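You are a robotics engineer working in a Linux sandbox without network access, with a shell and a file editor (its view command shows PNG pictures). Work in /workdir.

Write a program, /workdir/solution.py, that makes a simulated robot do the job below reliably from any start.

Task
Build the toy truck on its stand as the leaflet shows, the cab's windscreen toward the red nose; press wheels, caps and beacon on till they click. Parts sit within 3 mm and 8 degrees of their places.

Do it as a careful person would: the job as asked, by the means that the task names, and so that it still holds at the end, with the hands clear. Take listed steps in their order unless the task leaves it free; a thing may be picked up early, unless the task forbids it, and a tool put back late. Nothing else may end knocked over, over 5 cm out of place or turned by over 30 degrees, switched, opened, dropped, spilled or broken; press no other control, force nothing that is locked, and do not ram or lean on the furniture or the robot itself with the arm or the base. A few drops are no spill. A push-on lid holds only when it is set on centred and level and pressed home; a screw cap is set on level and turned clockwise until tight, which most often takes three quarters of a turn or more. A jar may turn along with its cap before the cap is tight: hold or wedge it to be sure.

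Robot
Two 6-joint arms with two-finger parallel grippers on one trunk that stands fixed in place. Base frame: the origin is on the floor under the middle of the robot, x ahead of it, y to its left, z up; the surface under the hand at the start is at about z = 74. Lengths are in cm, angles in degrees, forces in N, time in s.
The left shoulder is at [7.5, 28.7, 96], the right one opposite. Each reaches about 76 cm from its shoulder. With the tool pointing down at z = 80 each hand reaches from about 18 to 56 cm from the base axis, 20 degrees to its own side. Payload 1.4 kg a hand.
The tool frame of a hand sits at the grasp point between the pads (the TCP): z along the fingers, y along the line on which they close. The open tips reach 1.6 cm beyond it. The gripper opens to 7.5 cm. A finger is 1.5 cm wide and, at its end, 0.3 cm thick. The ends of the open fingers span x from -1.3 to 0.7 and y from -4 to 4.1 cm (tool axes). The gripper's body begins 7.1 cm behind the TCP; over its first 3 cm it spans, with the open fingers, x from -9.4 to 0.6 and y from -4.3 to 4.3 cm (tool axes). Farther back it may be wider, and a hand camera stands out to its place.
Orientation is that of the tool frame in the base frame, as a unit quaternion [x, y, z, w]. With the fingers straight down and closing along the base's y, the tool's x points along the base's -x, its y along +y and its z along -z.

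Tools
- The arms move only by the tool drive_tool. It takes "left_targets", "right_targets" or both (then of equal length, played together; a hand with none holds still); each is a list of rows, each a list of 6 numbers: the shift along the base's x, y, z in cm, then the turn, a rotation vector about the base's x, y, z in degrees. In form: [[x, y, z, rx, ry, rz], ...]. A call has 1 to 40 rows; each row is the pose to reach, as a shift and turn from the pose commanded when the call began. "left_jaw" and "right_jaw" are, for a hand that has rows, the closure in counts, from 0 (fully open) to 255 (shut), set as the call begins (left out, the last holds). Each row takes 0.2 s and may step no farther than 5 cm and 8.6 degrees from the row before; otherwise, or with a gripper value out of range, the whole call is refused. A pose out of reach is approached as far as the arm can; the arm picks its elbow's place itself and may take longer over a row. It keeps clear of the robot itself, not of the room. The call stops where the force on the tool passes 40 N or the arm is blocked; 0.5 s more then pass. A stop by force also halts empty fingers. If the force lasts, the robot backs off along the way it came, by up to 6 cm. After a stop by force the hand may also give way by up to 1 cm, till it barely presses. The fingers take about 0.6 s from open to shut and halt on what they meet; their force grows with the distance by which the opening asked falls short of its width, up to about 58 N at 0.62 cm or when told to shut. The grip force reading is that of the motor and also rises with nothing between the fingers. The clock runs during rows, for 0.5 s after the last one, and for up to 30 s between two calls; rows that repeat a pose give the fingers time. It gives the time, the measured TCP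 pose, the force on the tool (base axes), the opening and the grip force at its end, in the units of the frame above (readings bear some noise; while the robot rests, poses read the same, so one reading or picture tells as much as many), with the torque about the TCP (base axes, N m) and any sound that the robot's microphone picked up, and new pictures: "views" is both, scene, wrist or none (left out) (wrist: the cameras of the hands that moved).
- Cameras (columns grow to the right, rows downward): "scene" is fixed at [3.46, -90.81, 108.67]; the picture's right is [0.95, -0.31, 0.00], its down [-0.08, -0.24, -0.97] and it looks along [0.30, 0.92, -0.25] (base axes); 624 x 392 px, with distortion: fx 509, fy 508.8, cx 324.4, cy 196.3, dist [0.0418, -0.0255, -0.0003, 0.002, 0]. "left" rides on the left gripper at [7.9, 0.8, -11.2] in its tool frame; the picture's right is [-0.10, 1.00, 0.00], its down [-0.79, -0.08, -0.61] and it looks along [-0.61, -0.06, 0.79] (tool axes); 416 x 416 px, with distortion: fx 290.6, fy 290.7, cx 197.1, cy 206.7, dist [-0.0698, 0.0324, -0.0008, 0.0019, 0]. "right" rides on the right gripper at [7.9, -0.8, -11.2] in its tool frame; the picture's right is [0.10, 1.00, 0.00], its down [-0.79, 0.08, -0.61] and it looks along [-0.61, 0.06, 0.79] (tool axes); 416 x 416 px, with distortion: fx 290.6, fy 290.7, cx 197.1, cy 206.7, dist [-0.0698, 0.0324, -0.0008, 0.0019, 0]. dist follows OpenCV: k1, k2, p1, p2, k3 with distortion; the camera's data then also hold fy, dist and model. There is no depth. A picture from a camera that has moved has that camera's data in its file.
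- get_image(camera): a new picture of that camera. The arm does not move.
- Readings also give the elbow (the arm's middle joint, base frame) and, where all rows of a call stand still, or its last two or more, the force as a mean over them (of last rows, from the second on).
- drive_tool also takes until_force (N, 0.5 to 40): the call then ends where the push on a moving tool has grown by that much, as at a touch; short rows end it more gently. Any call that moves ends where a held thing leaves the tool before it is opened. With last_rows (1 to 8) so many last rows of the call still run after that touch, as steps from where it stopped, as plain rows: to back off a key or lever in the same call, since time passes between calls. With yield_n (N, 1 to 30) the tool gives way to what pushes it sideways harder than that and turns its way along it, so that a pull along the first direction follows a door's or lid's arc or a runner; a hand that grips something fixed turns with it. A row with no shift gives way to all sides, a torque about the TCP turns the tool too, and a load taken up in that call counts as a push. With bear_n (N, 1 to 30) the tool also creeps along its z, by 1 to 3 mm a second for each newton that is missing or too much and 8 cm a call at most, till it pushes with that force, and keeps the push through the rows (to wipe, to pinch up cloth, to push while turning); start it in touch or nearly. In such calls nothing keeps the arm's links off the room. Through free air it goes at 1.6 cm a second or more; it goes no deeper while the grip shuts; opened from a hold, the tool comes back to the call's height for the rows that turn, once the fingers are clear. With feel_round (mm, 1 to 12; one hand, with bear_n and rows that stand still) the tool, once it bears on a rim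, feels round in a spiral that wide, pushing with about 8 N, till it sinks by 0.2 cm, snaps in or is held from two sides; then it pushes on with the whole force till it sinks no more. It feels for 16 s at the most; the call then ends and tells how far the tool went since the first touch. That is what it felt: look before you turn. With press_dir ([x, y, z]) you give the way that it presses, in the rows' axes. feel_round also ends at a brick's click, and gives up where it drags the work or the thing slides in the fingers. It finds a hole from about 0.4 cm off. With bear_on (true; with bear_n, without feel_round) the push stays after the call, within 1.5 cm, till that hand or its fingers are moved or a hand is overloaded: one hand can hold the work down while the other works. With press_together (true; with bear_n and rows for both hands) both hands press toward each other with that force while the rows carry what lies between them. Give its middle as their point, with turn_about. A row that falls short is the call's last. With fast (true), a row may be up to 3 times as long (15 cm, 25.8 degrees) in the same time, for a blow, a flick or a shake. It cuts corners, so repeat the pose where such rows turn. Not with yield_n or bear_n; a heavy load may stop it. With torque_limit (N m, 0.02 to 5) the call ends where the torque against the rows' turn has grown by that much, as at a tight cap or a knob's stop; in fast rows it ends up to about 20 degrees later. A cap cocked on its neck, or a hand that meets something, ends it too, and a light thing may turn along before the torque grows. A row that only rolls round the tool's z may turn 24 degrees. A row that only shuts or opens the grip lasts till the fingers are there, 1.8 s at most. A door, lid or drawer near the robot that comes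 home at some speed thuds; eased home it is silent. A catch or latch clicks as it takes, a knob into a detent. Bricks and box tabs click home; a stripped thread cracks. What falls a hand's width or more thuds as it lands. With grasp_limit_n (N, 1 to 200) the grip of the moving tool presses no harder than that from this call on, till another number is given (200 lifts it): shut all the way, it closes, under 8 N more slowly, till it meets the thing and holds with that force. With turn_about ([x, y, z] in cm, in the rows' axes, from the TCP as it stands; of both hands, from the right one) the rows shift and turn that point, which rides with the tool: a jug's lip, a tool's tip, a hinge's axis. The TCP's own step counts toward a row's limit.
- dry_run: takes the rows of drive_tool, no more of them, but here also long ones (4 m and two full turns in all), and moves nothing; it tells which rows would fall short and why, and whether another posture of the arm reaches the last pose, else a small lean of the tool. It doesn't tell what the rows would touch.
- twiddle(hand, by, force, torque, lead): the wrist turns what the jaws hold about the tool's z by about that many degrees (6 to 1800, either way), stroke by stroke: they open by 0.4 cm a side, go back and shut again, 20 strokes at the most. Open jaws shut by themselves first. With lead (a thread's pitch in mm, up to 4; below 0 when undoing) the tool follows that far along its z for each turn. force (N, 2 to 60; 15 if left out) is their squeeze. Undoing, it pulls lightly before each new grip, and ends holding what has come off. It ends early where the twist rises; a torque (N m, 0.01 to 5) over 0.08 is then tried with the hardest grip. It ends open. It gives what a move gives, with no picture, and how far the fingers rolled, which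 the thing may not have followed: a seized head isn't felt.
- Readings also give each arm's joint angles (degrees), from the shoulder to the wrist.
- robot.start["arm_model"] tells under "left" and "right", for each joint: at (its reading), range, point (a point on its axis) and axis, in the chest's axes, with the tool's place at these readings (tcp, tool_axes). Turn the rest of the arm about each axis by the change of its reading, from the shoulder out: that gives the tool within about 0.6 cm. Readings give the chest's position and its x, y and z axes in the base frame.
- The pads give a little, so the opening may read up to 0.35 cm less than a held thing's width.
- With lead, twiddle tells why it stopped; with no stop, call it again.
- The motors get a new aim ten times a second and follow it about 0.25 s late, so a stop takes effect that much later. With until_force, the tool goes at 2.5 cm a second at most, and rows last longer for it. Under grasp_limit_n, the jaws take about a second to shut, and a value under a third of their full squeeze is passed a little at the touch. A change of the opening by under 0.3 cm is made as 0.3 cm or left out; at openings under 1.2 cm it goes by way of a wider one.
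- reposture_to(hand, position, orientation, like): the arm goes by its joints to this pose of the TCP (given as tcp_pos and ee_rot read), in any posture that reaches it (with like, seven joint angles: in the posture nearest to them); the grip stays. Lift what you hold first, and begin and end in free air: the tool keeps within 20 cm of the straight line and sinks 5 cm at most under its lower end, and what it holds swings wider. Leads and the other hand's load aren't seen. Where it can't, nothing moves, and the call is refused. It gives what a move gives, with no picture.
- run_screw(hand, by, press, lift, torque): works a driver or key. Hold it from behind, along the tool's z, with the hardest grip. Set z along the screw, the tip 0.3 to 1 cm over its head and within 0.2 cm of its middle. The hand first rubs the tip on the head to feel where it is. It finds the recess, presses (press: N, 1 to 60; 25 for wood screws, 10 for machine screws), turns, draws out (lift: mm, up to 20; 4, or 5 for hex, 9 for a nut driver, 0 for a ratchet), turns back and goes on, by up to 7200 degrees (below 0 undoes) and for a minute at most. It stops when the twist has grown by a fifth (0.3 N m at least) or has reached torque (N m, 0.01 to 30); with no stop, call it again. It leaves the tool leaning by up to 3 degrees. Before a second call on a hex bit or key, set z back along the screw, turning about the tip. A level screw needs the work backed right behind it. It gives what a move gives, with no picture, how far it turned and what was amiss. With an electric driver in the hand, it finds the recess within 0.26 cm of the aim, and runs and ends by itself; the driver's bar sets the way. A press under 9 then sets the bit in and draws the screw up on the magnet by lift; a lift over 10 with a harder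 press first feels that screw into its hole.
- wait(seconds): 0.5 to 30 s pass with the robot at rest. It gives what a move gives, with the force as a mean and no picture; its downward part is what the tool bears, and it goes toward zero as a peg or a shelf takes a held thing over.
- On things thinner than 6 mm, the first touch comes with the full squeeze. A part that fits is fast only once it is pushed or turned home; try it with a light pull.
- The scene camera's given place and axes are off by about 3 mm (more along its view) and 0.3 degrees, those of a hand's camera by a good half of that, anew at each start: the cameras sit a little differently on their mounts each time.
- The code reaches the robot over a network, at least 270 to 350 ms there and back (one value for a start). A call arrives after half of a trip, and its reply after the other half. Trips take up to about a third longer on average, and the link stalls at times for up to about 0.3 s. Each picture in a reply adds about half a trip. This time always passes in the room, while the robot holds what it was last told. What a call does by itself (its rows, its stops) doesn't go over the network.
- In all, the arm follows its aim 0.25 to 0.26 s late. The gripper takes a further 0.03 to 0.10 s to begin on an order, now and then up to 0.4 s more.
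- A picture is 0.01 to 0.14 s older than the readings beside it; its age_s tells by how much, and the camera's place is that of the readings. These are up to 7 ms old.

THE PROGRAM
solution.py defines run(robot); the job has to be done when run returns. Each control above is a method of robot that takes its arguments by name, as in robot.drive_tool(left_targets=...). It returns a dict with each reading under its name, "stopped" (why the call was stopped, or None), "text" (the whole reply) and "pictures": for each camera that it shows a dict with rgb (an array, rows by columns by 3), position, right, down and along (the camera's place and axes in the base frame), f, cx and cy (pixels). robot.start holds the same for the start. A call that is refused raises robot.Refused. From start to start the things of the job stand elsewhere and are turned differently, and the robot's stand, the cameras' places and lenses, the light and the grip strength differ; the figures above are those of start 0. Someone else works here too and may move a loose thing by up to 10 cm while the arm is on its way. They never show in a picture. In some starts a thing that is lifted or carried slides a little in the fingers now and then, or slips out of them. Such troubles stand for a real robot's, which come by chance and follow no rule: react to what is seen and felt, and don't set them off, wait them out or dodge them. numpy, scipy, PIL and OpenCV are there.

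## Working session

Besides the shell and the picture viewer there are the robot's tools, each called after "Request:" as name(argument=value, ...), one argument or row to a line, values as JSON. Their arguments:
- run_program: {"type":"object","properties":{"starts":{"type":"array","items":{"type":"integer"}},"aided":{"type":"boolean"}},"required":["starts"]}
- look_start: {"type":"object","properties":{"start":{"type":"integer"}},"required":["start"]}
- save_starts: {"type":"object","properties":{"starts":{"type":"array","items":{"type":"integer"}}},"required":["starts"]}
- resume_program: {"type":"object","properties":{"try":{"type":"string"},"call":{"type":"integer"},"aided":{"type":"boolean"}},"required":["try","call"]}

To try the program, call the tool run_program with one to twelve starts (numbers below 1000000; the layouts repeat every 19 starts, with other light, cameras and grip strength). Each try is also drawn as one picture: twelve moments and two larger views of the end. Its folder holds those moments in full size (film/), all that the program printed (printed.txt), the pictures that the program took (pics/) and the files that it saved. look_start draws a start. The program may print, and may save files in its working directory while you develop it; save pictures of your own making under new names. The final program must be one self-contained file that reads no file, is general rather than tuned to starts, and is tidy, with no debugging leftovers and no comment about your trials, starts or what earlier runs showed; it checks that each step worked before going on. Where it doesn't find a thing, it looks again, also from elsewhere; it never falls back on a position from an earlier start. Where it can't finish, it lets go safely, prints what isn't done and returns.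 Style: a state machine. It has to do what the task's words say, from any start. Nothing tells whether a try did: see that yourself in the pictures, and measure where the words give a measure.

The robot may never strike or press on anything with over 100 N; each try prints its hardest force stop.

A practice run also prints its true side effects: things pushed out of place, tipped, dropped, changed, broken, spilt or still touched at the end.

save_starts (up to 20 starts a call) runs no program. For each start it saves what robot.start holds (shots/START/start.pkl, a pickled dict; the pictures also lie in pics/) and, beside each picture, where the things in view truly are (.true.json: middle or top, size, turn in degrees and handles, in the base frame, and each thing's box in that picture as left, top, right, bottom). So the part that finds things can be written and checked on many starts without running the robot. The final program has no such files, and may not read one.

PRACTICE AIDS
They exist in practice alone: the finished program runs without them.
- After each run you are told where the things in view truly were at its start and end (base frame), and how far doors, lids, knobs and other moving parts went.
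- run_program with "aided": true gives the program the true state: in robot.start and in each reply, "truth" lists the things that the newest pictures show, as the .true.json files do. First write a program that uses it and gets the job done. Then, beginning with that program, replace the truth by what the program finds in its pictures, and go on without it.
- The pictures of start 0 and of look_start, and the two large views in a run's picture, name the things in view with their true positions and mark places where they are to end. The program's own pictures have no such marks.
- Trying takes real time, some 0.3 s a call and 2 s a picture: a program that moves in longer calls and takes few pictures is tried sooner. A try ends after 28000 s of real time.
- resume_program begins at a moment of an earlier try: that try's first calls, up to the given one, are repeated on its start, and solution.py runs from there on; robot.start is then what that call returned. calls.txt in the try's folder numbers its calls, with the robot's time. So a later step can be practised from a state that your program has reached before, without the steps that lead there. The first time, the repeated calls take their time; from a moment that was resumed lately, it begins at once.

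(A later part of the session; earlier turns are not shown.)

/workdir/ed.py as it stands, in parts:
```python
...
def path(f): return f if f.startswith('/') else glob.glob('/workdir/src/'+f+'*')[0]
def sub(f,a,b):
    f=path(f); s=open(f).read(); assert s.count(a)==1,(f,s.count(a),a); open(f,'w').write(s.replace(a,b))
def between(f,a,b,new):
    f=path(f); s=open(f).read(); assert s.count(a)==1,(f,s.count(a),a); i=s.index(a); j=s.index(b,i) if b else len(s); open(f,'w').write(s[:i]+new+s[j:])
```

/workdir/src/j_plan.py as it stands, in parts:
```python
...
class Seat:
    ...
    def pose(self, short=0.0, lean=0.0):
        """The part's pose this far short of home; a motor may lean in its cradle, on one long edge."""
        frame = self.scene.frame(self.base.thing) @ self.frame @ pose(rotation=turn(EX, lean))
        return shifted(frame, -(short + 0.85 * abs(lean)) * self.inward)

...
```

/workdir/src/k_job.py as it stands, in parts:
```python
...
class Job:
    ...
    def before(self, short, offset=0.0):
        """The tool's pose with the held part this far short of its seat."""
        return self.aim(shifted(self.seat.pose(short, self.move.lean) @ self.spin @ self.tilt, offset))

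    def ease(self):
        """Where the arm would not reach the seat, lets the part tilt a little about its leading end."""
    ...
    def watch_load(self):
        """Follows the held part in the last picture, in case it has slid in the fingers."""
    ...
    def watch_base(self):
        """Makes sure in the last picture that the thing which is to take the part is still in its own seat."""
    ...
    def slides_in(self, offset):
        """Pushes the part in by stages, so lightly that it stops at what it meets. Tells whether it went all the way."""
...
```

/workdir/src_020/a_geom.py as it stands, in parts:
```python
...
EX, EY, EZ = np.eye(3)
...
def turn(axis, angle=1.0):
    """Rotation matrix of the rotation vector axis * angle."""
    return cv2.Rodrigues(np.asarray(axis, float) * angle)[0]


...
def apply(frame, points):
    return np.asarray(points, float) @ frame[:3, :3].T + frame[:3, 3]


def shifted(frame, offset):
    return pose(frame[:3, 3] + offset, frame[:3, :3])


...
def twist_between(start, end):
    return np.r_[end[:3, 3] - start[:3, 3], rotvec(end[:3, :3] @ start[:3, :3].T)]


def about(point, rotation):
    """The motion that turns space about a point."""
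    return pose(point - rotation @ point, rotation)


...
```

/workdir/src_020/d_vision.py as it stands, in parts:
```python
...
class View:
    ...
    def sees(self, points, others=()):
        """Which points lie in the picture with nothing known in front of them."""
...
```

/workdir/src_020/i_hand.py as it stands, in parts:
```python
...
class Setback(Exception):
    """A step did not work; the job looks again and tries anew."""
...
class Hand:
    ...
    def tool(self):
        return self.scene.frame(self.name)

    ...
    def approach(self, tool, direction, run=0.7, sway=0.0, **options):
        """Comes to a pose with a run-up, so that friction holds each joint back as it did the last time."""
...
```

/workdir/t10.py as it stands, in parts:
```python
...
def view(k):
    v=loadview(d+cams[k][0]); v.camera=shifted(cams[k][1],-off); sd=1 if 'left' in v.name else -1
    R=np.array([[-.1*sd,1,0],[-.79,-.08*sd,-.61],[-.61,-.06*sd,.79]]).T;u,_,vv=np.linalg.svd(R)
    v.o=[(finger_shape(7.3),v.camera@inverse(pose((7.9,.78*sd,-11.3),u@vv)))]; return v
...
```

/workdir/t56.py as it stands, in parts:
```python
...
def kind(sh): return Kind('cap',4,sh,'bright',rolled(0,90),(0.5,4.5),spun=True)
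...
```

```bash
cd /workdir && cat src/j_plan.py && cat src/i_hand.py
```

```text
# ---------------------------------------------------------------- choosing grasps

class Grasps:
    """The ways to take one kind of part, as poses of the tool in the part's frame.

    A pinch is the axis that the fingers close on, the part's width along it, the middle and half size
    of the face or line that the fingers can touch, the spots on it to aim at, and a cost.
    """

    def __init__(self, kind, pinches):
        self.shape, self.fitting = kind.shape, {}
        rows = []
        for axis, width, middle, half, aims, cost in pinches:
            grid = np.stack(np.meshgrid(*(np.linspace(-h, h, 1 + int(12 * h)) for h in half)), axis=-1).reshape(-1, 3)
            for sense, angle in product((1,) if kind.spun and not axis[2] else (1, -1), np.arange(0, 360, 5) * DEG):
                rotation = axes_from(sense * axis, turn(axis, angle) @ np.roll(axis, 1))
                for aim, bite in product(aims, (-0.2, 0.1, 0.35, 0.65, 1.0, 1.5)):
                    offset = np.array([-0.04 - 0.15 * bite, 0, 1.6 - bite]) - aim @ rotation
                    x, _, z = (grid @ rotation + offset).T
                    held = (x < 0.43) & (z < 1.45) & (x > -0.45 - 0.76 * (1.6 - z))
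                    cover = np.hypot(np.ptp(x[held]), np.ptp(z[held])) if held.any() else 0
                    if cover > 0.4 and (bite > 0.3 or not kind.spun or abs(rotation[2, 2]) > 0.5):
                        rows.append((pose(middle - rotation @ offset, rotation), width,
                                     cost + 0.8 * ramp(cover, 1.3, 0.4) + 0.3 * ramp(bite, 1.0, -0.2)))
        self.frames, self.widths, self.costs = (np.array(column) for column in zip(*rows))

    def fits(self, index, side):
        """Whether the hand itself keeps clear of the part in this grasp."""
        if (index, side) not in self.fitting:
            points = apply(inverse(self.frames[index]), self.shape.cloud)
            hand = hand_shape(side, round(self.widths[index] + 0.4, 1))
            self.fitting[index, side] = hand.distance(points).min() > 0.1
        return self.fitting[index, side]


def sleeve_pinches(width, length, aims):
    """A sleeve is best taken by its side at these spots; where room is short, near an end or by both ends."""
    line, ends = (0, 0, length / 2), [sense * (length / 2 - short) * EZ for sense in (1, -1) for short in (0.35, 0.05)]
    return [(EY, width, MIDDLE, line, aims, 0), (EY, width, MIDDLE, line, ends, 0.8),
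            (EZ, length, MIDDLE, (0.35 * width, 0.35 * width, 0), [MIDDLE], 0.8)]


MIDDLE = np.zeros(3)
SIGHT = unit([-7.9, 0, 11.2])
PINCHES = {
    MOTOR: [(EX, 6.3, MIDDLE, (0, 0.9, 0.7), [MIDDLE], 0), (EZ, 1.86, 0.5 * EX, (0.9, 1.1, 0), [MIDDLE], 0),
            (EY, 2.2, 0.9 * EX, (1.4, 0, 0.9), [MIDDLE], 0)],
    WHEEL: [(EY, 4.2, MIDDLE, (0, 0, 0.6), [MIDDLE, 0.35 * EZ], 0)],
    SPACER: sleeve_pinches(1.3, 2.3, [0.45 * EZ, -0.45 * EZ]),
    CAP: sleeve_pinches(1.3, 1.4, [MIDDLE]),
    BEACON: sleeve_pinches(1.6, 1.5, [MIDDLE]),
    DECK: [(EY, 5.6, np.array([along, 0, -0.2]), (2, 0, 0.2), [MIDDLE], 0.15 * abs(along)) for along in (0, -4, 4)],
    BATTERY: [(EX, 4.6, MIDDLE, (0, 1.3, 0.8), [0.2 * EZ], 0), (EY, 2.6, MIDDLE, (2, 0, 0.8), [0.2 * EZ], 0)],
    CAB: [(EX, 4.0, MIDDLE, (0, 2, 1.8), [0.3 * EZ], 0), (EY, 4.6, MIDDLE, (1.8, 0, 1.8), [0.3 * EZ], 0)],
}


@lru_cache(maxsize=None)
def grasps_of(kind):
    return Grasps(kind, PINCHES[kind])


@lru_cache(maxsize=200)
def hand_points(side, opening):
    """A few points at the hand's extremes, and more that cover it."""
    shape = hand_shape(side, opening)
    cloud = shape.cloud[shape.cloud[:, 2] > -14]
    cells = np.round(cloud / np.where(cloud[:, 2:] > -1.5, 0.45, 1.6))
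    leans = np.array([[np.sin(angle), across, np.cos(angle)] for angle in (-1.1, -0.3, 0.3, 1.1) for across in (-0.2, 0.2)])
    extremes = shape.corners[np.unique((shape.corners @ leans.T).argmax(axis=0))]
    return extremes, cloud[np.unique(cells, axis=0, return_index=True)[1]]


def lookalikes(kind, frame, spins=24):
    """The poses in which a part takes up the same room; the first has a round part's y axis level."""
    if not kind.spun:
        return [frame @ pose(rotation=turn(EZ, angle * DEG)) for angle in range(0, 360, kind.period)]
    level = np.arctan2(frame[2, 1], frame[2, 0])
    flips = [np.eye(3), turn(EY, np.pi)] if kind.period == 180 else [np.eye(3)]
    return [frame @ pose(rotation=turn(EZ, level + 2 * np.pi * k / spins) @ flip) for flip in flips for k in range(spins)]


class Stand:
    """What each grasp costs one hand at each of some places of a part.

    A place has poses that are alike, and offsets along which the hand comes and goes. The costs
    are first guessed from the relief and put right, when one is wanted, by an exact check. The fingers
    open by gape more than the part is wide, and may come nearer to other things than usual by brush.
    """

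    def __init__(self, room, relief, kind, places, gape, usable, brush):
        self.room, self.grasps, self.gape, self.brush = room, grasps_of(kind), gape, brush
        self.offsets = [offsets for _, offsets in places]
        self.frames = np.array([frame for frames, _ in places for frame in frames])
        self.bounds = np.cumsum([0] + [len(frames) for frames, _ in places])
        self.costs = np.full((len(self.frames), len(self.grasps.frames)), np.inf, np.float32)
        self.checked = set()
        downward = self.frames[:, 2, :3] @ self.grasps.frames[:, :3, 2].T < -0.45
        for width in np.unique(self.grasps.widths):
            rows, columns = np.nonzero(downward & (self.grasps.widths == width) & usable)
            tools = self.frames[rows] @ self.grasps.frames[columns]
            extremes, cover = hand_points(room.side, self.opening(width))
            keep = self.clearance(relief, tools, extremes) > 0.1 - 6 * brush
            rows, columns, tools = rows[keep], columns[keep], tools[keep]
            free = joint_room(room.scene.belief.joints_for(room.hand, tools))
            keep = free > 3 * DEG
            rows, columns, tools, free = rows[keep], columns[keep], tools[keep], free[keep]
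            gaps = self.clearance(relief, tools, cover)
            self.costs[rows, columns] = (np.where(gaps > 0.1 - 6 * brush, 1.2 * ramp(gaps, 0.55, 0.1), np.inf)
                                         + ramp(free, 16 * DEG, 3 * DEG)
                                         + 1.5 * (1 + tools[:, 2, 2]) + 2 * np.abs(tools[:, 2, 1]) + self.grasps.costs[columns] / 2)
        self.best = np.minimum.reduceat(self.costs, self.bounds[:-1], axis=0)

    @staticmethod
    def clearance(relief, tools, points):
        return relief.above(points @ tools[:, :3, :3].transpose(0, 2, 1) + tools[:, None, :3, 3]).min(axis=1, initial=9)

    def opening(self, width):
        return round(min(width + self.gape, OPEN), 1)

    def row(self, place, grasp):
        return self.bounds[place] + self.costs[self.bounds[place]:self.bounds[place + 1], grasp].argmin()

    def frame(self, place, grasp):
        return self.frames[self.row(place, grasp)]

    def confirm(self, place, grasp):
        """Checks the best pose for this place and grasp, and tells whether its cost stands."""
        row = self.row(place, grasp)
        if (row, grasp) in self.checked:
            return True
        self.checked.add((row, grasp))
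        if not self.grasps.fits(grasp, self.room.side):
            self.costs[:, grasp] = self.best[:, grasp] = np.inf
            return False
        tool, gap, belief = self.frames[row] @ self.grasps.frames[grasp], np.inf, self.room.scene.belief
        slanted = [up * upward(tool) for up in (1.5, 3.5) if abs(tool[2, 1]) > 0.1]
        for offset in self.offsets[place] + slanted:
            solve = belief.joints_near if offset[2] > 2.4 else belief.joints_for
            joints = solve(self.room.hand, shifted(tool, offset))
            if joint_room(joints) < 2 * DEG or not self.room.arm_fits(joints):
                gap = -1
            if gap > -self.brush:
                opening = self.opening(self.grasps.widths[grasp])
                gap = min(gap, self.room.hand_gap(belief.tool_at(self.room.hand, joints), opening))
        extra = 0.6 * ramp(gap, 0.3, 0.05) + 3 * ramp(gap, 0.05, -0.1) if gap > 0.05 - self.brush else np.inf
        self.costs[row, grasp] += extra
        self.best[place, grasp] = self.costs[self.bounds[place]:self.bounds[place + 1], grasp].min()
        return extra < 0.15


class Move:
    """One carry of a part by one hand: to a seat, or else to a rest on the mat."""

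    def __init__(self, start, end, place, grasp, cost):
        self.hand, self.cost, self.place = start.room.hand, cost, place
        self.source, self.target = start.frame(0, grasp), end.frame(place, grasp)
        self.grasp, self.width = start.grasps.frames[grasp], start.grasps.widths[grasp]
        self.opening, self.seat, self.lean = start.opening(self.width), None, 0.0


class Planner:
    """Finds how to bring a part to one of its seats, by way of a rest on the mat if need be."""

    LIFT = [np.zeros(3), 1.5 * EZ, 3.5 * EZ]
    REGRASP = 1.5

    def __init__(self, scene, thing, seats, failures=0):
        self.scene, self.thing, self.kind = scene, thing, thing.kind
        self.rooms = [Room(scene, hand, [thing], alone=True) for hand in SIDES]
        self.relief = Relief(self.rooms[0])
        self.ends = [(seat, lean) for seat in seats for lean in seat.leans]
        self.goals = self.stands([(lookalikes(self.kind, seat.pose(seat.short, lean)), seat.way_in())
                                  for seat, lean in self.ends], 0.5)
        chance = np.random.default_rng(failures)
        for goal in self.goals:
            rises = goal.frames[:, 2, :3] @ (goal.grasps.frames[:, :3, :3] @ -SIGHT).T
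            goal.costs += 7 * ramp(np.arcsin(rises.clip(-1, 1)), 42 * DEG, 12 * DEG)
            goal.costs += np.repeat([abs(lean) / (5 * DEG) for _, lean in self.ends], np.diff(goal.bounds))[:, None]
            goal.costs += min(0.3 * failures, 1.5) * chance.random((len(goal.costs), 1), np.float32)
            goal.costs += min(0.3 * failures, 1.5) * chance.random(goal.costs.shape[1], np.float32)
            goal.best = np.minimum.reduceat(goal.costs, goal.bounds[:-1], axis=0)

    def stands(self, places, gape, usable=True, brush=0.0):
        return [Stand(room, self.relief, self.kind, places, gape, usable, brush) for room in self.rooms]

    def spots(self):
        """Free places on the mat, well apart from one another."""
        mat = self.scene.frame(self.scene.mat)
        x, y = np.meshgrid(np.arange(MAT_BOX[0] + 4, MAT_BOX[1] - 3.9, 1.5), np.arange(MAT_BOX[2] + 4, MAT_BOX[3] - 3.9, 1.5))
        points = apply(mat, np.c_[x.ravel(), y.ravel(), np.zeros(x.size)])
        taken = self.rooms[0].cloud[(self.rooms[0].cloud[:, 2] > MAT_LEVEL + 0.3) & (self.rooms[0].cloud[:, 2] < MAT_LEVEL + 12)]
        covered = np.r_[taken, apply(mat, MAT_CELLS[self.scene.cover > 0.45])]
        free = np.minimum(*(cKDTree(some[:, :2]).query(points[:, :2])[0] + more for some, more in ((taken, 0), (covered, 0.7))))
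        free[self.relief.above(points) < -0.3] = 0
        spots = []
        while len(spots) < 8 and free.max() > self.kind.shape.radius + 1:
            spots.append(points[free.argmax()])
            free[np.linalg.norm(points - spots[-1], axis=1) < 7] = 0
        return spots

    def rests(self):
        """Poses in which the part may be let go on the mat, each with the pose that it settles in."""
        result = []
        for spot in self.spots():
            for rest, height, yaws in self.kind.rests[:3]:
                leans = (0, -15, 15) if self.kind is MOTOR and abs(rest[2, 2]) < 0.5 else (0,)
                for yaw in yaws:
                    spins = 2 if len(yaws) > 1 else 24
                    settled = lookalikes(self.kind, pose(spot + height * EZ, turn(EZ, yaw) @ rest), spins)
                    for lean in leans:
                        rotation = turn(EZ, yaw) @ rest @ turn(EX, lean * DEG)
                        clear = 0.08 - (self.kind.shape.corners @ rotation[2]).min()
                        result.append((lookalikes(self.kind, pose(spot + clear * EZ, rotation), spins), settled, abs(lean) / 50))
        return result

    @staticmethod
    def cheapest(starts, ends, onward=0.0, limit=400):
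        """The best move from a start to an end that is clear of everything, or None."""
        for _ in range(limit):
            totals = np.array([start.best + end.best + np.reshape(onward, (-1, 1)) for start, end in zip(starts, ends)])
            arm, place, grasp = np.unravel_index(totals.argmin(), totals.shape)
            if not np.isfinite(totals[arm, place, grasp]):
                return None
            if starts[arm].confirm(0, grasp) and ends[arm].confirm(place, grasp):
                return Move(starts[arm], ends[arm], place, grasp, totals[arm, place, grasp])
        return None

    def plan(self):
        """The next move for the part, or None."""
        here = [(lookalikes(self.kind, self.scene.frame(self.thing)), self.LIFT)]
        for gape, depth, brush in ((1.2, 1, 0), (0.6, 1, 0), (0.8, 2, 0), (0.5, 1, 0.15), (0.5, 2, 0.15)):
            starts = self.stands(here, gape, brush=brush)
            direct = self.cheapest(starts, self.goals) if self.thing.way_known else None
            if direct:
                direct.seat, direct.lean = self.ends[direct.place]
            moves = [direct] if direct and direct.cost < 3 else [direct, self.by_rests(starts, depth)]
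            if any(moves):
                return min(filter(None, moves), key=lambda move: move.cost)
        return None

    def by_rests(self, starts, depth):
        """The first move of the best way to a seat over this many rests, or None."""
        rests = self.rests()
        takes = np.isfinite([start.best[0] for start in starts]).any(axis=0)
        gives = np.isfinite([goal.best.min(axis=0) for goal in self.goals]).any(axis=0)
        if not rests or not takes.any() or not gives.any():
            return None
        downs = self.stands([(frames, self.LIFT) for frames, _, _ in rests], 0.8, takes | (depth > 1))
        ups = self.stands([(frames, self.LIFT) for _, frames, _ in rests], 1.2, gives | (depth > 1))
        here = self.scene.frame(self.thing)[:3, 3]
        toll = self.REGRASP + np.array([cost + 0.01 * np.linalg.norm(frames[0][:3, 3] - here) for frames, _, cost in rests])
        for _ in range(300):
            ends, onward, stages = self.goals, np.zeros(len(self.ends)), []
            for _ in range(depth):
                totals = np.array([up.best + (end.best + onward[:, None]).min(axis=0) for up, end in zip(ups, ends)])
                stages.append((ends, onward, totals))
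                ends, onward = downs, toll + totals.min(axis=(0, 2))
            move = self.cheapest(starts, downs, onward)
            if move is None or self.goes_on(move.place, ups, stages):
                return move
< truncated lines 263-329 >
...NERS]
    wheels = [Seat(scene, WHEEL, motor, pose((AXLE_X, 0, 2.11))) for motor in motors]
    spacers = [Seat(scene, SPACER, stand, pose((POST_X * sx, POST_Y * sy, 1.15))) for sx, sy in CORNERS]
    deck = Seat(scene, DECK, stand, pose((0, 0, 2.7)))
    caps = [Seat(scene, CAP, stand, pose((POST_X * sx, POST_Y * sy, 3.4))) for sx, sy in CORNERS]
    battery = Seat(scene, BATTERY, deck, pose((-3.6, 0, 0.8)))
    cab = Seat(scene, CAB, deck, pose((4.6, 0, 1.8)))
    beacon = Seat(scene, BEACON, cab, pose((0, 0, 2.55)))
    far = [wheel for wheel in wheels if scene.frame(scene.chassis)[0, :3] @ wheel.base.frame[:3, 3] > 0]
    return [motors, far, [wheel for wheel in wheels if wheel not in far], spacers, [deck], caps, [battery], [cab], [beacon]]


FINGERTIPS = np.array([-0.04, 0, 1.6])


def squeezing_poses(seat):
    """Poses of the tool, with costs, from which its fingers press a wheel and its motor together."""
    motor = seat.scene.frame(seat.base.thing)
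    for sense, lean, roll in product((1, -1), np.arange(-60, 61, 5) * DEG, np.arange(-16, 17, 2) * DEG):
        rotation = turn(motor[:3, 0], roll) @ axes_from(sense * motor[:3, 2], -EZ) @ turn(EY, lean)
        tips = apply(motor, (AXLE_X, 0, 1.1)) + (0.3 - 0.4 * abs(lean)) * rotation[:, 2]
        yield pose(tips - rotation @ FINGERTIPS, rotation), abs(lean) + abs(roll) / (5 * DEG)


def pressing_poses(seat):
    """Poses of the tool, with costs, in which its shut fingertips rest on top of a part."""
    top = apply(seat.pose(seat.short), (0, 0, seat.kind.shape.half[2]))
    for yaw, lean, roll in product(np.arange(0, 360, 15) * DEG, np.arange(-40, 41, 10) * DEG, np.arange(-30, 31, 10) * DEG):
        rotation = turn(EZ, yaw) @ turn(EX, roll) @ turn(EY, lean) @ DOWN
        corner = FINGERTIPS - np.array([0.6, 0.27, 0]) * np.clip(8 * rotation[2], -1, 1)
        yield pose(top - rotation @ corner, rotation), 0.5 * np.hypot(lean, roll) + 0.1 * np.hypot(*(rotation @ (WRIST_TO_TCP + 5 * EZ))[:2])


def best_pose(scene, poses, opening, without, working):
    """The hand and the pose, out of these, that are clear of everything and cost least."""
    tools, costs = (np.array(column) for column in zip(*poses))
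    ranked = []
    for hand in SIDES:
        room = Room(scene, hand, without, alone=True)
        free = np.minimum(*(joint_room(scene.belief.joints_for(hand, tools + pose(up * EZ) - np.eye(4))) for up in (0, 2)))
        totals = costs + ramp(free, 16 * DEG, 0) + 0.3 * (hand != working)
        ranked += [(totals[index], room, tools[index]) for index in np.flatnonzero(free > 1.5 * DEG)]
    best = np.inf, None, None
    for total, room, tool in sorted(ranked, key=lambda item: item[0]):
        if total < best[0] and room.arm_fits(scene.belief.joints_for(room.hand, tool)):
            gap = min(room.hand_gap(shifted(tool, up * way), opening) for up in (0, 1.5, 3) for way in (EZ, upward(tool)))
            if gap > 0.03 and total + ramp(gap, 0.4, 0) < best[0]:
                best = total + ramp(gap, 0.4, 0), room.hand, tool
    if not best[1]:
        raise Setback('no room to press the part home')
    return best[1:]

# ---------------------------------------------------------------- moving a hand

class Setback(Exception):
    """A step did not work; the job looks again and tries anew."""


def steps_between(start, end, shift, angle):
    """Even steps from one pose to another, none longer than this."""
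    change = twist_between(start, end)
    count = int(np.ceil(max(np.linalg.norm(change[:3]) / shift, np.linalg.norm(change[3:]) / angle, 1e-6)))
    return [twisted(start, change * (k + 1) / count) for k in range(count)]


def upward(tool):
    """The way up in the plane of the fingers, along which they pass clear of what lies between them."""
    return unit(EZ - tool[2, 1] * tool[:3, 1])


class Hand:
    """Moves one arm by the corrected kinematics, and takes its pictures into the scene."""

    LAG = np.r_[[0.35] * 3, [1.2 * DEG] * 3]
    FRICTION = np.array([0.04, 0.3, 0.28, 0.28, 0.1, 0.15]) * DEG
    STIFFNESS = np.array([7, 7.5, 6, 0.25, 0.22, 0.18]) / DEG

    def __init__(self, robot, scene, name):
        self.robot, self.scene, self.name, self.side = robot, scene, name, SIDES[name]
        self.command = read_pose(robot.start, name)
        self.reading, self.view = robot.start, None
        self.load, self.lead, self.clicks = None, np.zeros(6), 0

    def __repr__(self):
        return self.name

    @property
    def joints(self):
        return self.scene.belief.joints[self.name]

    @property
    def tool(self):
        return self.scene.frame(self.name)

    @property
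    def opening(self):
        return self.scene.openings[self.name]

    @property
    def grip(self):
        """The held thing's pose in the tool frame."""
        return self.scene.belief.values[self.load]

    def joints_for(self, tools):
        return self.scene.belief.joints_for(self.name, tools)

    def play(self, aims, look=False, opening=None, rest=1, touching=False, **options):
        """Plays poses of the tool, as the motors read them, as rows. Tells whether all were reached."""
        aims = [step for start, end in zip([self.command, *aims], aims) for step in steps_between(start, end, 4.6, 8 * DEG)]
        while True:
            rows = []
            while aims and len(rows) < 36 - rest and (not rows or np.linalg.norm(rows[-1][3:]) < 150):
                aim = aims.pop(0)
                rows.append(twist_between(self.command, aim) / [1, 1, 1, DEG, DEG, DEG])
            rows = [row.round(3).tolist() for row in rows + rows[-1:] * (0 if aims else rest)]
            arguments = {self.name + '_targets': rows, 'views': 'wrist' if look and not aims else 'none', **options}
            if opening is not None:
                arguments[self.name + '_jaw'] = int(np.clip(round(255 * (1 - opening / 7.6)), 0, 255))
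            try:
                self.take(self.robot.drive_tool(**arguments))
            except self.robot.Refused as refusal:
                raise Setback('a move was refused (%s)' % refusal) from refusal
            reached = not self.reading['stopped'] and 'out of reach' not in self.reading['text']
            read = read_pose(self.reading, self.name)
            lag = twist_between(read, aim) * reached
            self.command = twisted(read, lag if touching else np.clip(lag, -self.LAG, self.LAG))
            if not reached or not aims:
                return reached

    def drive(self, path, *arguments, **options):
        """Goes along a path of joint readings."""
        return self.play(arm_chain(self.side, np.array(path))[2], *arguments, **options)

    def take_slack(self, direction):
        """Sets the lead that the joints need against their friction while the tool goes this way."""
        tool = self.tool
        change = self.joints_for(tool) - self.joints_for(shifted(tool, -0.7 * direction))
        self.lead = np.clip(np.nan_to_num(change) / 2, -self.FRICTION, self.FRICTION)

    def approach(self, tool, direction, run=0.7, sway=0.0, **options):
        """Comes to a pose with a run-up, so that friction holds each joint back as it did the last time."""
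        run_up = sway * unit(np.cross(tool[:3, 3] - SHOULDER * [1, self.side, 1], EZ)) - run * direction
        while run > 0.1 and joint_room(self.joints_for(shifted(tool, run_up))) < 0:
            run, run_up = 0.7 * run, 0.7 * run_up
        path = self.reachable([shifted(tool, share * run_up) for share in (0.6, 0.3, 0)])
        path = np.concatenate([self.line(shifted(tool, run_up)), path])
        if not self.drive(path + self.lead, touching=True, **options):
            raise Setback('the %s hand was held up' % self.name)
        self.lead = np.clip(self.lead + 0.8 * (path[-1] - self.joints), -2 * DEG, 2 * DEG)

    def advance(self, tool, step=0.3, **options):
        """Goes on in the way of the last approach; what it meets is pushed only by the give of the joints."""
        return self.drive(self.line(tool, step) + self.lead, touching=True, **options)

    def give(self, joints, point, force):
        """How far the joints give when the hand pushes with this force (N) at a point in the tool frame."""
        points, axes, tool = arm_chain(self.side, joints)
        return np.cross(axes, apply(tool, point) - points) @ force / 100 / self.STIFFNESS

    def push(self, tool, point, force):
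        """Holds a pose while the force builds up, and then lets the force go again."""
        joints = self.reachable([tool])[0]
        shares = np.r_[np.linspace(0, 1, 9), 1, 1, np.linspace(1, 0, 6)][:, None]
        self.drive(joints + self.lead + shares * self.give(joints, point, force), touching=True)

    def take(self, reading):
        self.reading = reading
        self.clicks += any(sound in str(reading.get('heard')) for sound in ('snap', 'click'))
        self.scene.read(reading)
        if self.name in reading['pictures']:
            self.view = self.scene.observe(self.name, reading['pictures'][self.name])

    def look(self):
        self.view = self.scene.observe(self.name, self.robot.get_image(camera=self.name)['pictures'][self.name])
        return self.view

    def sees(self, thing):
        """Whether the last picture showed the thing where it is believed to be."""
        return thing in self.view.fits and self.view.fits[thing].taken

    def jaws(self, opening, look=False):
        self.play([self.command], look, opening, rest=2, touching=True)

    def shut(self, force=200):
        """Shuts the fingers, with no more than this force (N) till they are next shut."""
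        self.play([self.command], opening=0, rest=2, touching=True, grasp_limit_n=force)

    def park(self):
        if np.abs(self.joints - REST_JOINTS).max() > 3 * DEG:
            self.travel(REST_JOINTS)

    def set_down(self):
        """Lowers the held thing onto what lies under it, and lets go."""
        height = Relief(self.room()).above(apply(self.scene.frame(self.load), self.load.shape.cloud)).min()
        self.advance(shifted(self.tool, -height * EZ), 0.7)
        self.scene.belief.hand_over(self.load, None)
        self.load = None
        self.jaws(min(self.opening + 0.8, OPEN))
        self.rise()

    def room(self, without=()):
        return Room(self.scene, self.name, without)

    def route(self, joints, opening=None, room=None):
        load = (self.load.shape, self.grip) if self.load else None
        return (room or self.room()).route(self.joints, joints, max(self.opening, opening or 0), load)

    def hover(self, tool, **options):
        """Goes to, or nearly to, a pose in free air."""
        joints = self.scene.belief.joints_near(self.name, tool)
        if joint_room(joints) < -2 * DEG:
            raise Setback('the %s hand cannot reach that far' % self.name)
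        self.travel(joints, **options)

    def travel(self, joints, look=False, opening=None, path=None):
        """Goes to these joint readings by a clear way."""
        path = self.route(joints, opening) if path is None else path
        if path is None:
            raise Setback('no clear way for the %s hand' % self.name)
        path = np.r_[[self.joints], path]
        if not self.drive(path[1:], look, opening, rest=2 if look else 0):
            if 'left the tool' in str(self.reading['stopped']):
                self.jaws(0)
                raise Setback('the %s slipped out of the fingers' % self.load)
            passed = np.linalg.norm(path - self.joints, axis=1).argmin()
            self.drive(path[max(passed - 1, 0)::-1][:4])
            raise Setback('the %s hand was held up on its way' % self.name)

    def reachable(self, tools):
        path = self.joints_for(np.array(tools))
        if joint_room(path).min() < -2 * DEG:
            raise Setback('the %s hand cannot reach that far' % self.name)
        return path

    def line(self, tool, step=1.5):
        """Joint readings along the straight way to a tool pose, as far as it is within reach."""
        tools = steps_between(self.tool, tool, step, 5 * DEG)
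        path = self.joints_for(np.array(tools))
        return np.r_[[self.joints], path[joint_room(path) > -2 * DEG]][-len(tools):]

    def rise(self, height=3.5, **options):
        """Lifts the hand, as far as it reaches: straight up with a load, else along the fingers."""
        way = EZ if self.load else upward(self.tool)
        tools = [shifted(self.tool, up * way) for up in np.arange(0.35, height + 0.1, 0.7)]
        path = np.r_[self.joints_for(np.array(tools[:2])), [self.scene.belief.joints_near(self.name, tool) for tool in tools[2:]]]
        return self.drive([self.joints, *path[joint_room(path) > -2 * DEG]], **options)

    def viewpoints(self, target, distance, steepness=None, azimuth=None, aside=21 * DEG):
        """Joint readings from which the camera sees a point from about this distance, the best first.

        The sight is wished to fall this steeply and to run along this azimuth.
        """
        mount = self.scene.belief.values[self.name, 'camera']
        sight = np.array([-np.sin(aside), 0, np.cos(aside)])
        yaws, tilts, rolls = (grid.ravel() * DEG for grid in np.meshgrid(np.arange(-180, 180, 15), np.arange(-40, 51, 10),
                                                                        (-25, 0, 25)))
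        rotations = axis_turns(2, yaws) @ axis_turns(0, rolls) @ axis_turns(1, -tilts) @ DOWN
        sights = rotations @ sight
        tools = np.tile(np.eye(4), (len(rotations), 1, 1))
        tools[:, :3, :3], tools[:, :3, 3] = rotations, target - distance * sights - rotations @ mount[:3, 3]
        joints = self.joints_for(tools)
        costs = 0.25 * np.linalg.norm(joints - self.joints, axis=1) + 0.3 * np.abs(rolls)
        if steepness is not None:
            costs += 2 * np.abs(np.arcsin(-sights[:, 2]) - steepness)
        if azimuth is not None:
            costs += np.abs((np.arctan2(sights[:, 1], sights[:, 0]) - azimuth + np.pi) % (2 * np.pi) - np.pi)
        fine = joint_room(joints) > 4 * DEG
        return [(joints[index], tools[index]) for index in np.argsort(costs) if fine[index]]

    def look_at(self, target, distance, steepness=None, azimuth=None, margin=1.4):
        """Takes the camera to a place from which it sees a point, and gives the view, or None."""
        room, tried = self.room(), 0
        load = (self.load.shape, self.grip) if self.load else None
        for reach in (distance, distance + 4, distance + 9):
            for joints, tool in self.viewpoints(target, reach, steepness, azimuth):
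                if room.in_view(tool, target) and room.arm_fits(joints) and room.hand_gap(tool, self.opening, load) > margin:
                    path, tried = self.route(joints, room=room), tried + 1
                    if path is not None:
                        self.travel(joints, look=True, path=path)
                        return self.view
                    if tried > 5:
                        return None
        return None
```

```bash
cd /workdir && sed -n 260,332p src/j_plan.py; cat rec.py; cat e2.py; cat p.sh; cat t83.py
```

```text
            move = self.cheapest(starts, downs, onward)
            if move is None or self.goes_on(move.place, ups, stages):
                return move
        return None

    @staticmethod
    def goes_on(place, ups, stages):
        """Checks the best moves that would follow from a rest."""
        for ends, onward, totals in reversed(stages):
            arm, grasp = np.unravel_index(totals[:, place].argmin(), totals[:, place].shape)
            source, place = place, (ends[arm].best[:, grasp] + onward).argmin()
            if not (ends[arm].confirm(place, grasp) and ups[arm].confirm(source, grasp)):
                return False
        return True


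class Seat:
    """The place of a part on the thing in another seat. The part goes in along -z of its base.

    These are distances from home: it meets the mouth at stroke, is pushed toward each of the stages, and rests
    at short when it is let go.
    """

    WAYS = {CHASSIS: (0, (), 0), MOTOR: (0.6, (0.12, -0.08), 0), WHEEL: (0.92, (0.35, -0.15), 0.2),
            SPACER: (3.5, (3.0, 2.55), 2.7), DECK: (1.2, (0.6, 0.15), 0.15), CAP: (0.8, (0.25, 0.08), 0.2),
            BATTERY: (0.5, (0.0,), 0), CAB: (0.5, (0.0,), 0), BEACON: (0.8, (0.25, 0.08), 0.2)}

    def __init__(self, scene, kind, base, frame):
        self.scene, self.kind, self.base, self.frame = scene, kind, base, frame
        self.stroke, self.stages, self.short = self.WAYS[kind]
        self.push_fit, self.lift = kind in HOLLOW, 2.6 if kind is WHEEL else 1.5
        self.leans = np.array([0, -5, 5, -9, 9, -13, 13] if kind is MOTOR else [0]) * DEG
        self.thing, self.done, self.clicked, self.presses = None, False, False, 0

    @property
    def inward(self):
        return -self.scene.frame(self.base.thing)[:3, 2]

    def pose(self, short=0.0, lean=0.0):
        """The part's pose this far short of home; a motor may lean in its cradle, on one long edge."""
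        frame = self.scene.frame(self.base.thing) @ self.frame @ pose(rotation=turn(EX, lean))
        return shifted(frame, -(short + 0.85 * abs(lean)) * self.inward)

    def way_in(self):
        mouth = -(self.stroke - self.short + 1.0) * self.inward
        return [np.zeros(3), mouth, mouth + self.lift * EZ]

    def left(self, frame):
        """How far a part at this pose is short of home."""
        return (self.pose()[:3, 3] - frame[:3, 3]) @ self.inward

    def holds(self, frame):
        """Whether a part at this pose is in the seat, if not yet pressed home."""
        home = self.pose()
        aside = np.linalg.norm(np.cross(frame[:3, 3] - home[:3, 3], self.inward))
        if self.kind.spun:
            tilt = np.arcsin(min(np.linalg.norm(np.cross(frame[:3, 2], home[:3, 2])), 1))
        else:
            tilt = min(np.linalg.norm(twist_between(alike, home)[3:]) for alike in lookalikes(self.kind, frame))
        loose = self.push_fit and not self.clicked
        return (aside < (0.4 if loose else 0.27) and self.left(frame) < (0.65 if loose else 0.22)
                and tilt < (15 if loose else 9 if self.kind.spun else 5) * DEG)


def leaflet_steps(scene):
    """The seats on the truck, step by step as the leaflet has them; the wheels on the far side come first."""
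    stand = Seat(scene, CHASSIS, None, None)
    stand.thing = scene.chassis
    motors = [Seat(scene, MOTOR, stand, pose((4.15 * sx, 2.65 * sy, 1.1), axes_from(-sx * sy * EZ, sy * EY)))
              for sx, sy in CORNERS]
    wheels = [Seat(scene, WHEEL, motor, pose((AXLE_X, 0, 2.11))) for motor in motors]
    spacers = [Seat(scene, SPACER, stand, pose((POST_X * sx, POST_Y * sy, 1.15))) for sx, sy in CORNERS]
    deck = Seat(scene, DECK, stand, pose((0, 0, 2.7)))
import pickle, time, traceback, os, sys, types, re
np.set_printoptions(precision=2,suppress=True,linewidth=220)
cv2.setNumThreads(1)
START=int(re.findall(r'start(\d+)',os.getcwd())[0]) if 'start' in os.getcwd() else -1
class Rec:
    def __init__(s,robot):
        s.robot=robot; s.start=robot.start; s.Refused=robot.Refused; s.log=[]; s.t0=time.time(); s.inside=0; s.n=0; s.keep('start',{},robot.start)
    def keep(s,n,kw,r):
        r=dict(r); r['pictures']={k:dict(p,rgb=cv2.imencode('.png',p['rgb'],[cv2.IMWRITE_PNG_COMPRESSION,1])[1]) for k,p in r.get('pictures',{}).items() if k!='scene'}
        s.last=r
        with open('log.pkl','ab') as f: pickle.dump((n,kw,r),f)
    def __getattr__(s,name):
        if name.startswith('__'): raise AttributeError(name)
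        def call(**kw):
            if s.n>=s.limit or os.path.exists('/workdir/STOP'): raise RuntimeError('dev limit')
            t=time.time(); r=getattr(s.robot,name)(**kw); s.inside+=time.time()-t; s.n+=1; s.keep(name,kw,r)
            note('  #%d %s stop=%s'%(s.n,name,r.get('stopped'))) if r.get('stopped') else None
            return r
        return call
KINDS={k.name:k for k in [CHASSIS,STAND,MAT,LEAFLET]+LOOSE_KINDS}
class Pk(pickle.Pickler):
    def persistent_id(s,o):
        if isinstance(o,Kind): return ('kind',o.name)
        if isinstance(o,Shape):
            for k in KINDS.values():
                if k.shape is o: return ('shape',k.name)
        if isinstance(o,Rec): return ('robot',0)
        if isinstance(o,(View,Patch,Edges)): return ('none',0)
        if isinstance(o,type) and globals().get(o.__name__) is o and o.__module__==Job.__module__: return ('class',o.__name__)
        if isinstance(o,dict) and 'pictures' in o: return ('dict',{k:v for k,v in o.items() if k!='pictures'})
class Up(pickle.Unpickler):
    def persistent_load(s,p):
        return {'kind':lambda:KINDS[p[1]],'shape':lambda:KINDS[p[1]].shape,'robot':lambda:s.robot,'none':lambda:None,'class':lambda:globals()[p[1]],'dict':lambda:p[1]}[p[0]]()
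def note(*a):
    with open('notes.txt','a') as f: print(*a,file=f)
def checkpoint(job,robot,state):
    os.makedirs('ck',exist_ok=True)
    for l in job.scene.lenses.values(): l.__dict__.setdefault('x',0)
    maps={h:(l.__dict__.pop('maps'),l.__dict__.pop('inside')) for h,l in job.scene.lenses.items()}
    with open('ck/%d.pkl'%robot.n,'wb') as f: Pk(f).dump((job,state))
    for h,l in job.scene.lenses.items(): l.maps,l.inside=maps[h]
    if not os.path.exists('ck/maps.pkl'): pickle.dump(maps,open('ck/maps.pkl','wb'))
Thing.doubted=False
def restore(folder,n,robot):
    u=Up(open('%s/ck/%d.pkl'%(folder,n),'rb')); u.robot=robot; job,state=u.load(); maps=pickle.load(open(folder+'/ck/maps.pkl','rb'))
    for h,l in job.scene.lenses.items(): l.maps,l.inside=maps[h]
    if robot: robot.n=n; open('first.txt','w').write(str(n))
    return job,state
def brief(v): return ' '.join('%s:%.0f,%.0f/%d/%.0f%s'%(str(k)[:3],100*x.quality,100*x.match,x.support,x.surprise,'' if x.taken else '!') for k,x in v.fits.items() if x.expected>8 and k.kind not in (MAT,LEAFLET))
ROBOT=[None]
_observe=Scene.observe
def _obs(self,hand,picture,*a):
    v=_observe(self,hand,picture,*a); n=ROBOT[0].n; note("  #%d %s %s%s"%(n,hand[0],"" if v.anchored else "NOGRID ",brief(v)))
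    with open('seen.pkl','ab') as f: pickle.dump((n,hand,v.camera,self.lenses[hand].casts[-15:],self.frame(hand),self.openings[hand],[(t.kind.name,self.frame(t),t in v.fits and v.fits[t].taken) for t in self.things]),f)
    return v
Scene.observe=_obs
def extra(r): return ' | '.join(l for l in r['text'].split('\n') if not re.match(r'(left|right|chest|clock|head|stops so|taken)',l) or 'out of reach' in l)[:200]
NAMES={'drive motor':'motor','bottle cap wheel':'wheel','spacer':'spacer','post cap':'cap','truck cab':'cab','battery pack':'battery','truck deck':'deck','beacon':'beacon'}
def true_err(job,t):
    tr=ROBOT[0].last.get('truth') or []; tr=tr.get('things',[]) if isinstance(tr,dict) else tr
    c=apply(job.scene.frame(t),t.shape.middle); d=[np.array(x['centre'])-c for x in tr if NAMES.get(x['name'])==t.kind.name]
    return min(d,key=np.linalg.norm) if d else None
def offs(job):
    if not job.thing or not job.seat or job.spin is None or job.thing not in job.scene.things: return ''
    seat=job.seat; F=job.scene.frame(job.thing); S=seat.pose()@job.spin; B=job.scene.frame(seat.base.thing)[:3,:3]
    tw=twist_between(S,F); r=job.hand.reading; h=job.hand.name
    ang=angle_between(F[:3,2],S[:3,2])/DEG if job.thing.kind.spun else B.T@tw[3:]/DEG
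    return '#%d off %s ang %s F %s w %.2f %s'%(ROBOT[0].n,B.T@tw[:3],np.round(ang,1),(B.T@np.array(r[h+'_ft_force'])).round(0),r[h+'_grip_width'],extra(r))
STATES='survey choose search study plan pick put_down bring insert release check squeeze press recover finish'.split()
def wrap(name):
    f=getattr(Job,name)
    def g(self):
        if name not in ('choose','plan','release'): checkpoint(self,ROBOT[0],name)
        note('%s @%d %s %s'%(name,ROBOT[0].n,self.thing,self.hand))
        if name=='release': note('  I in',offs(self))
        try: r=f(self)
        except Setback as e: note('  SETBACK @%d %s: %s'%(ROBOT[0].n,name,e)); raise
        if name=='plan' and self.move and r==self.pick:
            m=self.move; note('  move',self.thing,m.hand,'w',m.width,'cost %.1f'%m.cost,'z',(m.source@m.grasp)[:3,2],(m.target@m.grasp)[:3,2],'from',m.source[:3,3].round(1),'to',m.target[:3,3].round(1),'seat' if m.seat else 'rest')
        if name=='survey' and getattr(ROBOT[0],'survey_only',0): report(self); return None
        if name=='check': note('  I sits',self.thing,offs(self))
        return r
    g.__name__=name; setattr(Job,name,g)
def after(cls,name,fn):
    f=getattr(cls,name)
    def g(self,*a,**k):
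        r=f(self,*a,**k)
        try: fn(self,r,*a)
        except Exception as e: note('  LOGERR',name,e)
        return r
    setattr(cls,name,g)
JOB=[None]
def report(job):
    checkpoint(job,ROBOT[0],'choose')
    print('count',' '.join('%s%d'%(k.name[:3],len(job.scene.of_kind(k))) for k in LOOSE_KINDS if len(job.scene.of_kind(k))!=k.count),'leaflet',bool(job.scene.leaflet))
after(Job,'line_up',lambda s,r,o:note('  I mouth',s.thing,offs(s)))
after(Hand,'advance',lambda s,r,*a:note('  I   adv',offs(JOB[0])) if s.load and JOB[0].seat and JOB[0].spin is not None else None)
after(Hand,'push',lambda s,r,*a:note('  I push #%d'%ROBOT[0].n,r,a[2],s.tool[:3,3]-a[0][:3,3],extra(s.reading)))
after(Hand,'shut',lambda s,r,*a:note('  I jaws #%d'%ROBOT[0].n,s.opening,s.reading[s.name+'_finger_force'],extra(s.reading)))
after(Job,'verdict',lambda s,r,seat:note('  I verdict #%d'%ROBOT[0].n,seat.kind,r,s.scene.filling(s.hand.view,seat.thing,seat.pose())))
after(Scene,'relocate',lambda s,r,v,t,*d:r and note('  relocate #%d'%ROBOT[0].n,t,brief(v)))
def start_job(robot,resume=None,limit=1500,prepare=None,survey_only=0):
    r=Rec(robot); r.survey_only=survey_only; ROBOT[0]=r; r.limit=limit
    for s in STATES: wrap(s)
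    try:
        if resume: job,state=restore('/workdir/runs/'+resume[0],resume[1],r); state=resume[2] if len(resume)>2 else state
        else: job,state=Job(r),'find_chassis'
        JOB[0]=job
        if prepare: prepare(job)
        job.run(getattr(job,state))
    except Exception: print(traceback.format_exc()[-400:]); note(traceback.format_exc())
    print('calls',r.n,'real %.0f cpu %.0f'%(time.time()-r.t0,time.process_time()))
def run(robot): start_job(robot,limit=900)
#!/bin/bash
cd /workdir; { echo "from ed import *"; cat; } > /tmp/p.py; PYTHONPATH=.:$PYTHONPATH python3 /tmp/p.py 2>&1 | tail -3 | cut -c1-300
from ck import *
import sys,glob
for a in sys.argv[1:]:
    run,b=a.split(':'); run=run.replace('_','_start'); b=int(b); txt=open('runs/'+run+'/notes.txt').read()
    a0=max(int(m[1]) for m in re.finditer(r'^insert @(\d+)',txt,re.M) if int(m[1])<b); job,st=ck(run,a0); h=job.hand.name; L=records('runs/'+run+'/log.pkl'); S={s[0]:s for s in records('runs/'+run+'/seen.pkl')}
    kind=job.thing.kind.name; i=job.scene.things.index(job.thing); ib=job.scene.things.index(job.seat.base.thing); print(a,kind,h,'joints',(arm_joints(SIDES[h],read_pose(L[b][2],h))/DEG).round())
    for n in range(a0+1,b+1):
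        if n in S and len(S[n][6])==len(job.scene.things):
            B=S[n][6][ib][1]; F=S[n][6][i][1]; loc=(inverse(B)@F)[:3,3]-job.seat.frame[:3,3]; l=re.search(r'^  #%d . (.*)'%n,txt,re.M)[1]
            print('  ',n,len(L[n][1].get(h+'_targets',[])),loc.round(2),'NOGRID' if 'NOGRID' in l else '',' '.join(re.findall(r'(?:cha|dec):\S+',l)))
```

```bash
cd /workdir && cp -r src src_021 && ./p.sh <<'E'
sub('j_plan','''        frame = self.scene.frame(self.base.thing) @ self.frame @ pose(rotation=turn(EX, lean))
        return shifted(frame, -(short + 0.85 * abs(lean)) * self.inward)''','''        frame = self.scene.frame(self.base.thing) @ self.frame
        frame = about(frame[:3, 3] + 0.8 * self.inward, turn(frame[:3, 0], lean)) @ frame
        return shifted(frame, -(short + 0.9 * abs(lean)) * self.inward)''')
sub('k_job','''        hand, seat, scene = self.hand, self.seat, self.scene
        home = seat.pose()[:3, 3]
''','''        hand, seat, scene = self.hand, self.seat, self.scene
        planned = seat.pose(0, self.move.lean)[:3, 3]
''')
sub('k_job','''            place = scene.frame(self.thing)[:3, 3]
            left = max((home - place) @ seat.inward, (seat.pose()[:3, 3] - place) @ seat.inward)
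            aside = np.linalg.norm(np.cross(place - seat.pose()[:3, 3], seat.inward))
''','''            place, home = scene.frame(self.thing)[:3, 3], seat.pose(0, self.move.lean)[:3, 3]
            left = max((planned - place) @ seat.inward, (home - place) @ seat.inward)
            aside = np.linalg.norm(np.cross(place - home, seat.inward))
''')
sub('i_hand','''    def approach(self, tool, direction, run=0.7, sway=0.0, **options):
        """Comes to a pose with a run-up, so that friction holds each joint back as it did the last time."""''','''    def approach(self, tool, direction, run=0.7, sway=0.0, learn=0.8, **options):
        """Comes to a pose with a run-up, so that friction holds each joint back as it did the last time.

        Of what the joints then miss, the share learn is added to their lead.
        """''')
sub('i_hand','self.lead + 0.8 * (path[-1] - self.joints)','self.lead + learn * (path[-1] - self.joints)')
between('k_job','        doubts = 0\n        for attempt in range(7):','    def slides_in(','''        unplaced = held_up = 0
        for attempt in range(12):
            self.ease()
            hand.approach(self.before(seat.stroke + 0.3, offset), seat.inward, sway=0.2, learn=max(0.8 / (1 + attempt / 2), 0.35),
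                          look=True)
            self.watch_load()
            self.watch_base()
            error = twist_between(hand.tool, self.before(seat.stroke + 0.3, offset))
            points = apply(self.scene.frame(self.thing), -shape.half[2:, None] * EZ if self.thing.kind.spun else shape.corners)
            misses = np.cross(error[:3] + np.cross(error[3:], points - hand.tool[:3, 3]), seat.inward)
            placed = hand.view.anchored or hand.sees(self.scene.lead)
            if placed and np.linalg.norm(misses, axis=1).max() < 0.04 + 0.004 * shape.radius + 0.012 * min(attempt, 7):
                return
            unplaced += not placed
            held_up = held_up + 1 if error[:3] @ seat.inward > 0.25 else 0
            if unplaced > 1 or held_up > 2:
                break
        raise Setback('the %s does not line up with its place' % self.thing)

''')
E
sed -n '/def line_up/,/def allow_touch/p' src/k_job.py; cat ed.py; for s in 25 27 29 20 23 34; do echo == $s; grep SETBACK runs/021_start$s/notes.txt; done
```

```text
    def line_up(self, offset):
        """Brings the part up to the mouth, again and again, till the pictures show it in line."""
        hand, seat, shape = self.hand, self.seat, self.thing.shape
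        unplaced = held_up = 0
        for attempt in range(12):
            self.ease()
            hand.approach(self.before(seat.stroke + 0.3, offset), seat.inward, sway=0.2, learn=max(0.8 / (1 + attempt / 2), 0.35),
                          look=True)
            self.watch_load()
            self.watch_base()
            error = twist_between(hand.tool, self.before(seat.stroke + 0.3, offset))
            points = apply(self.scene.frame(self.thing), -shape.half[2:, None] * EZ if self.thing.kind.spun else shape.corners)
            misses = np.cross(error[:3] + np.cross(error[3:], points - hand.tool[:3, 3]), seat.inward)
            placed = hand.view.anchored or hand.sees(self.scene.lead)
            if placed and np.linalg.norm(misses, axis=1).max() < 0.04 + 0.004 * shape.radius + 0.012 * min(attempt, 7):
                return
            unplaced += not placed
            held_up = held_up + 1 if error[:3] @ seat.inward > 0.25 else 0
            if unplaced > 1 or held_up > 2:
                break
        raise Setback('the %s does not line up with its place' % self.thing)

    def slides_in(self, offset):
        """Pushes the part in by stages, so lightly that it stops at what it meets. Tells whether it went all the way."""
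        hand, seat, scene = self.hand, self.seat, self.scene
        planned = seat.pose(0, self.move.lean)[:3, 3]
        for stage in seat.stages:
            self.allow_touch()
            hand.advance(self.before(stage, offset), look=True)
            place, home = scene.frame(self.thing)[:3, 3], seat.pose(0, self.move.lean)[:3, 3]
            left = max((planned - place) @ seat.inward, (home - place) @ seat.inward)
            aside = np.linalg.norm(np.cross(place - home, seat.inward))
            if left > max(stage, seat.short) + 0.28 or aside > 0.4 or self.slipped_out():
                return False
        return True

    def allow_touch(self):
import glob
def path(f): return f if f.startswith('/') else glob.glob('/workdir/src/'+f+'*')[0]
def sub(f,a,b):
    f=path(f); s=open(f).read(); assert s.count(a)==1,(f,s.count(a),a); open(f,'w').write(s.replace(a,b))
def between(f,a,b,new):
    f=path(f); s=open(f).read(); assert s.count(a)==1,(f,s.count(a),a); i=s.index(a); j=s.index(b,i) if b else len(s); open(f,'w').write(s[:i]+new+s[j:])
== 25
  SETBACK @120 bring: the motor slipped out of the fingers
  SETBACK @333 study: the spacer is not to be seen clearly
  SETBACK @499 insert: the cap does not go in
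  SETBACK @674 insert: the beacon does not go in
  SETBACK @699 bring: the cab may have left its place
  SETBACK @705 check: the cab does not sit in its place
== 27
  SETBACK @276 put_down: no clear way for the right hand
  SETBACK @315 check: the wheel does not sit in its place
  SETBACK @318 study: the wheel is not to be seen clearly
  SETBACK @340 insert: the motor may have left its place
  SETBACK @347 check: the motor does not sit in its place
  SETBACK @545 study: the battery is not to be seen clearly
== 29
  SETBACK @458 insert: the cap does not go in
== 20
  SETBACK @82 study: the motor is not to be seen clearly
  SETBACK @402 insert: the right hand cannot reach that far
  SETBACK @475 bring: the battery slipped out of the fingers
== 23
  SETBACK @331 bring: the spacer slipped out of the fingers
  SETBACK @368 insert: the right hand cannot reach that far
== 34
  SETBACK @400 bring: the cap is the wrong way round
```

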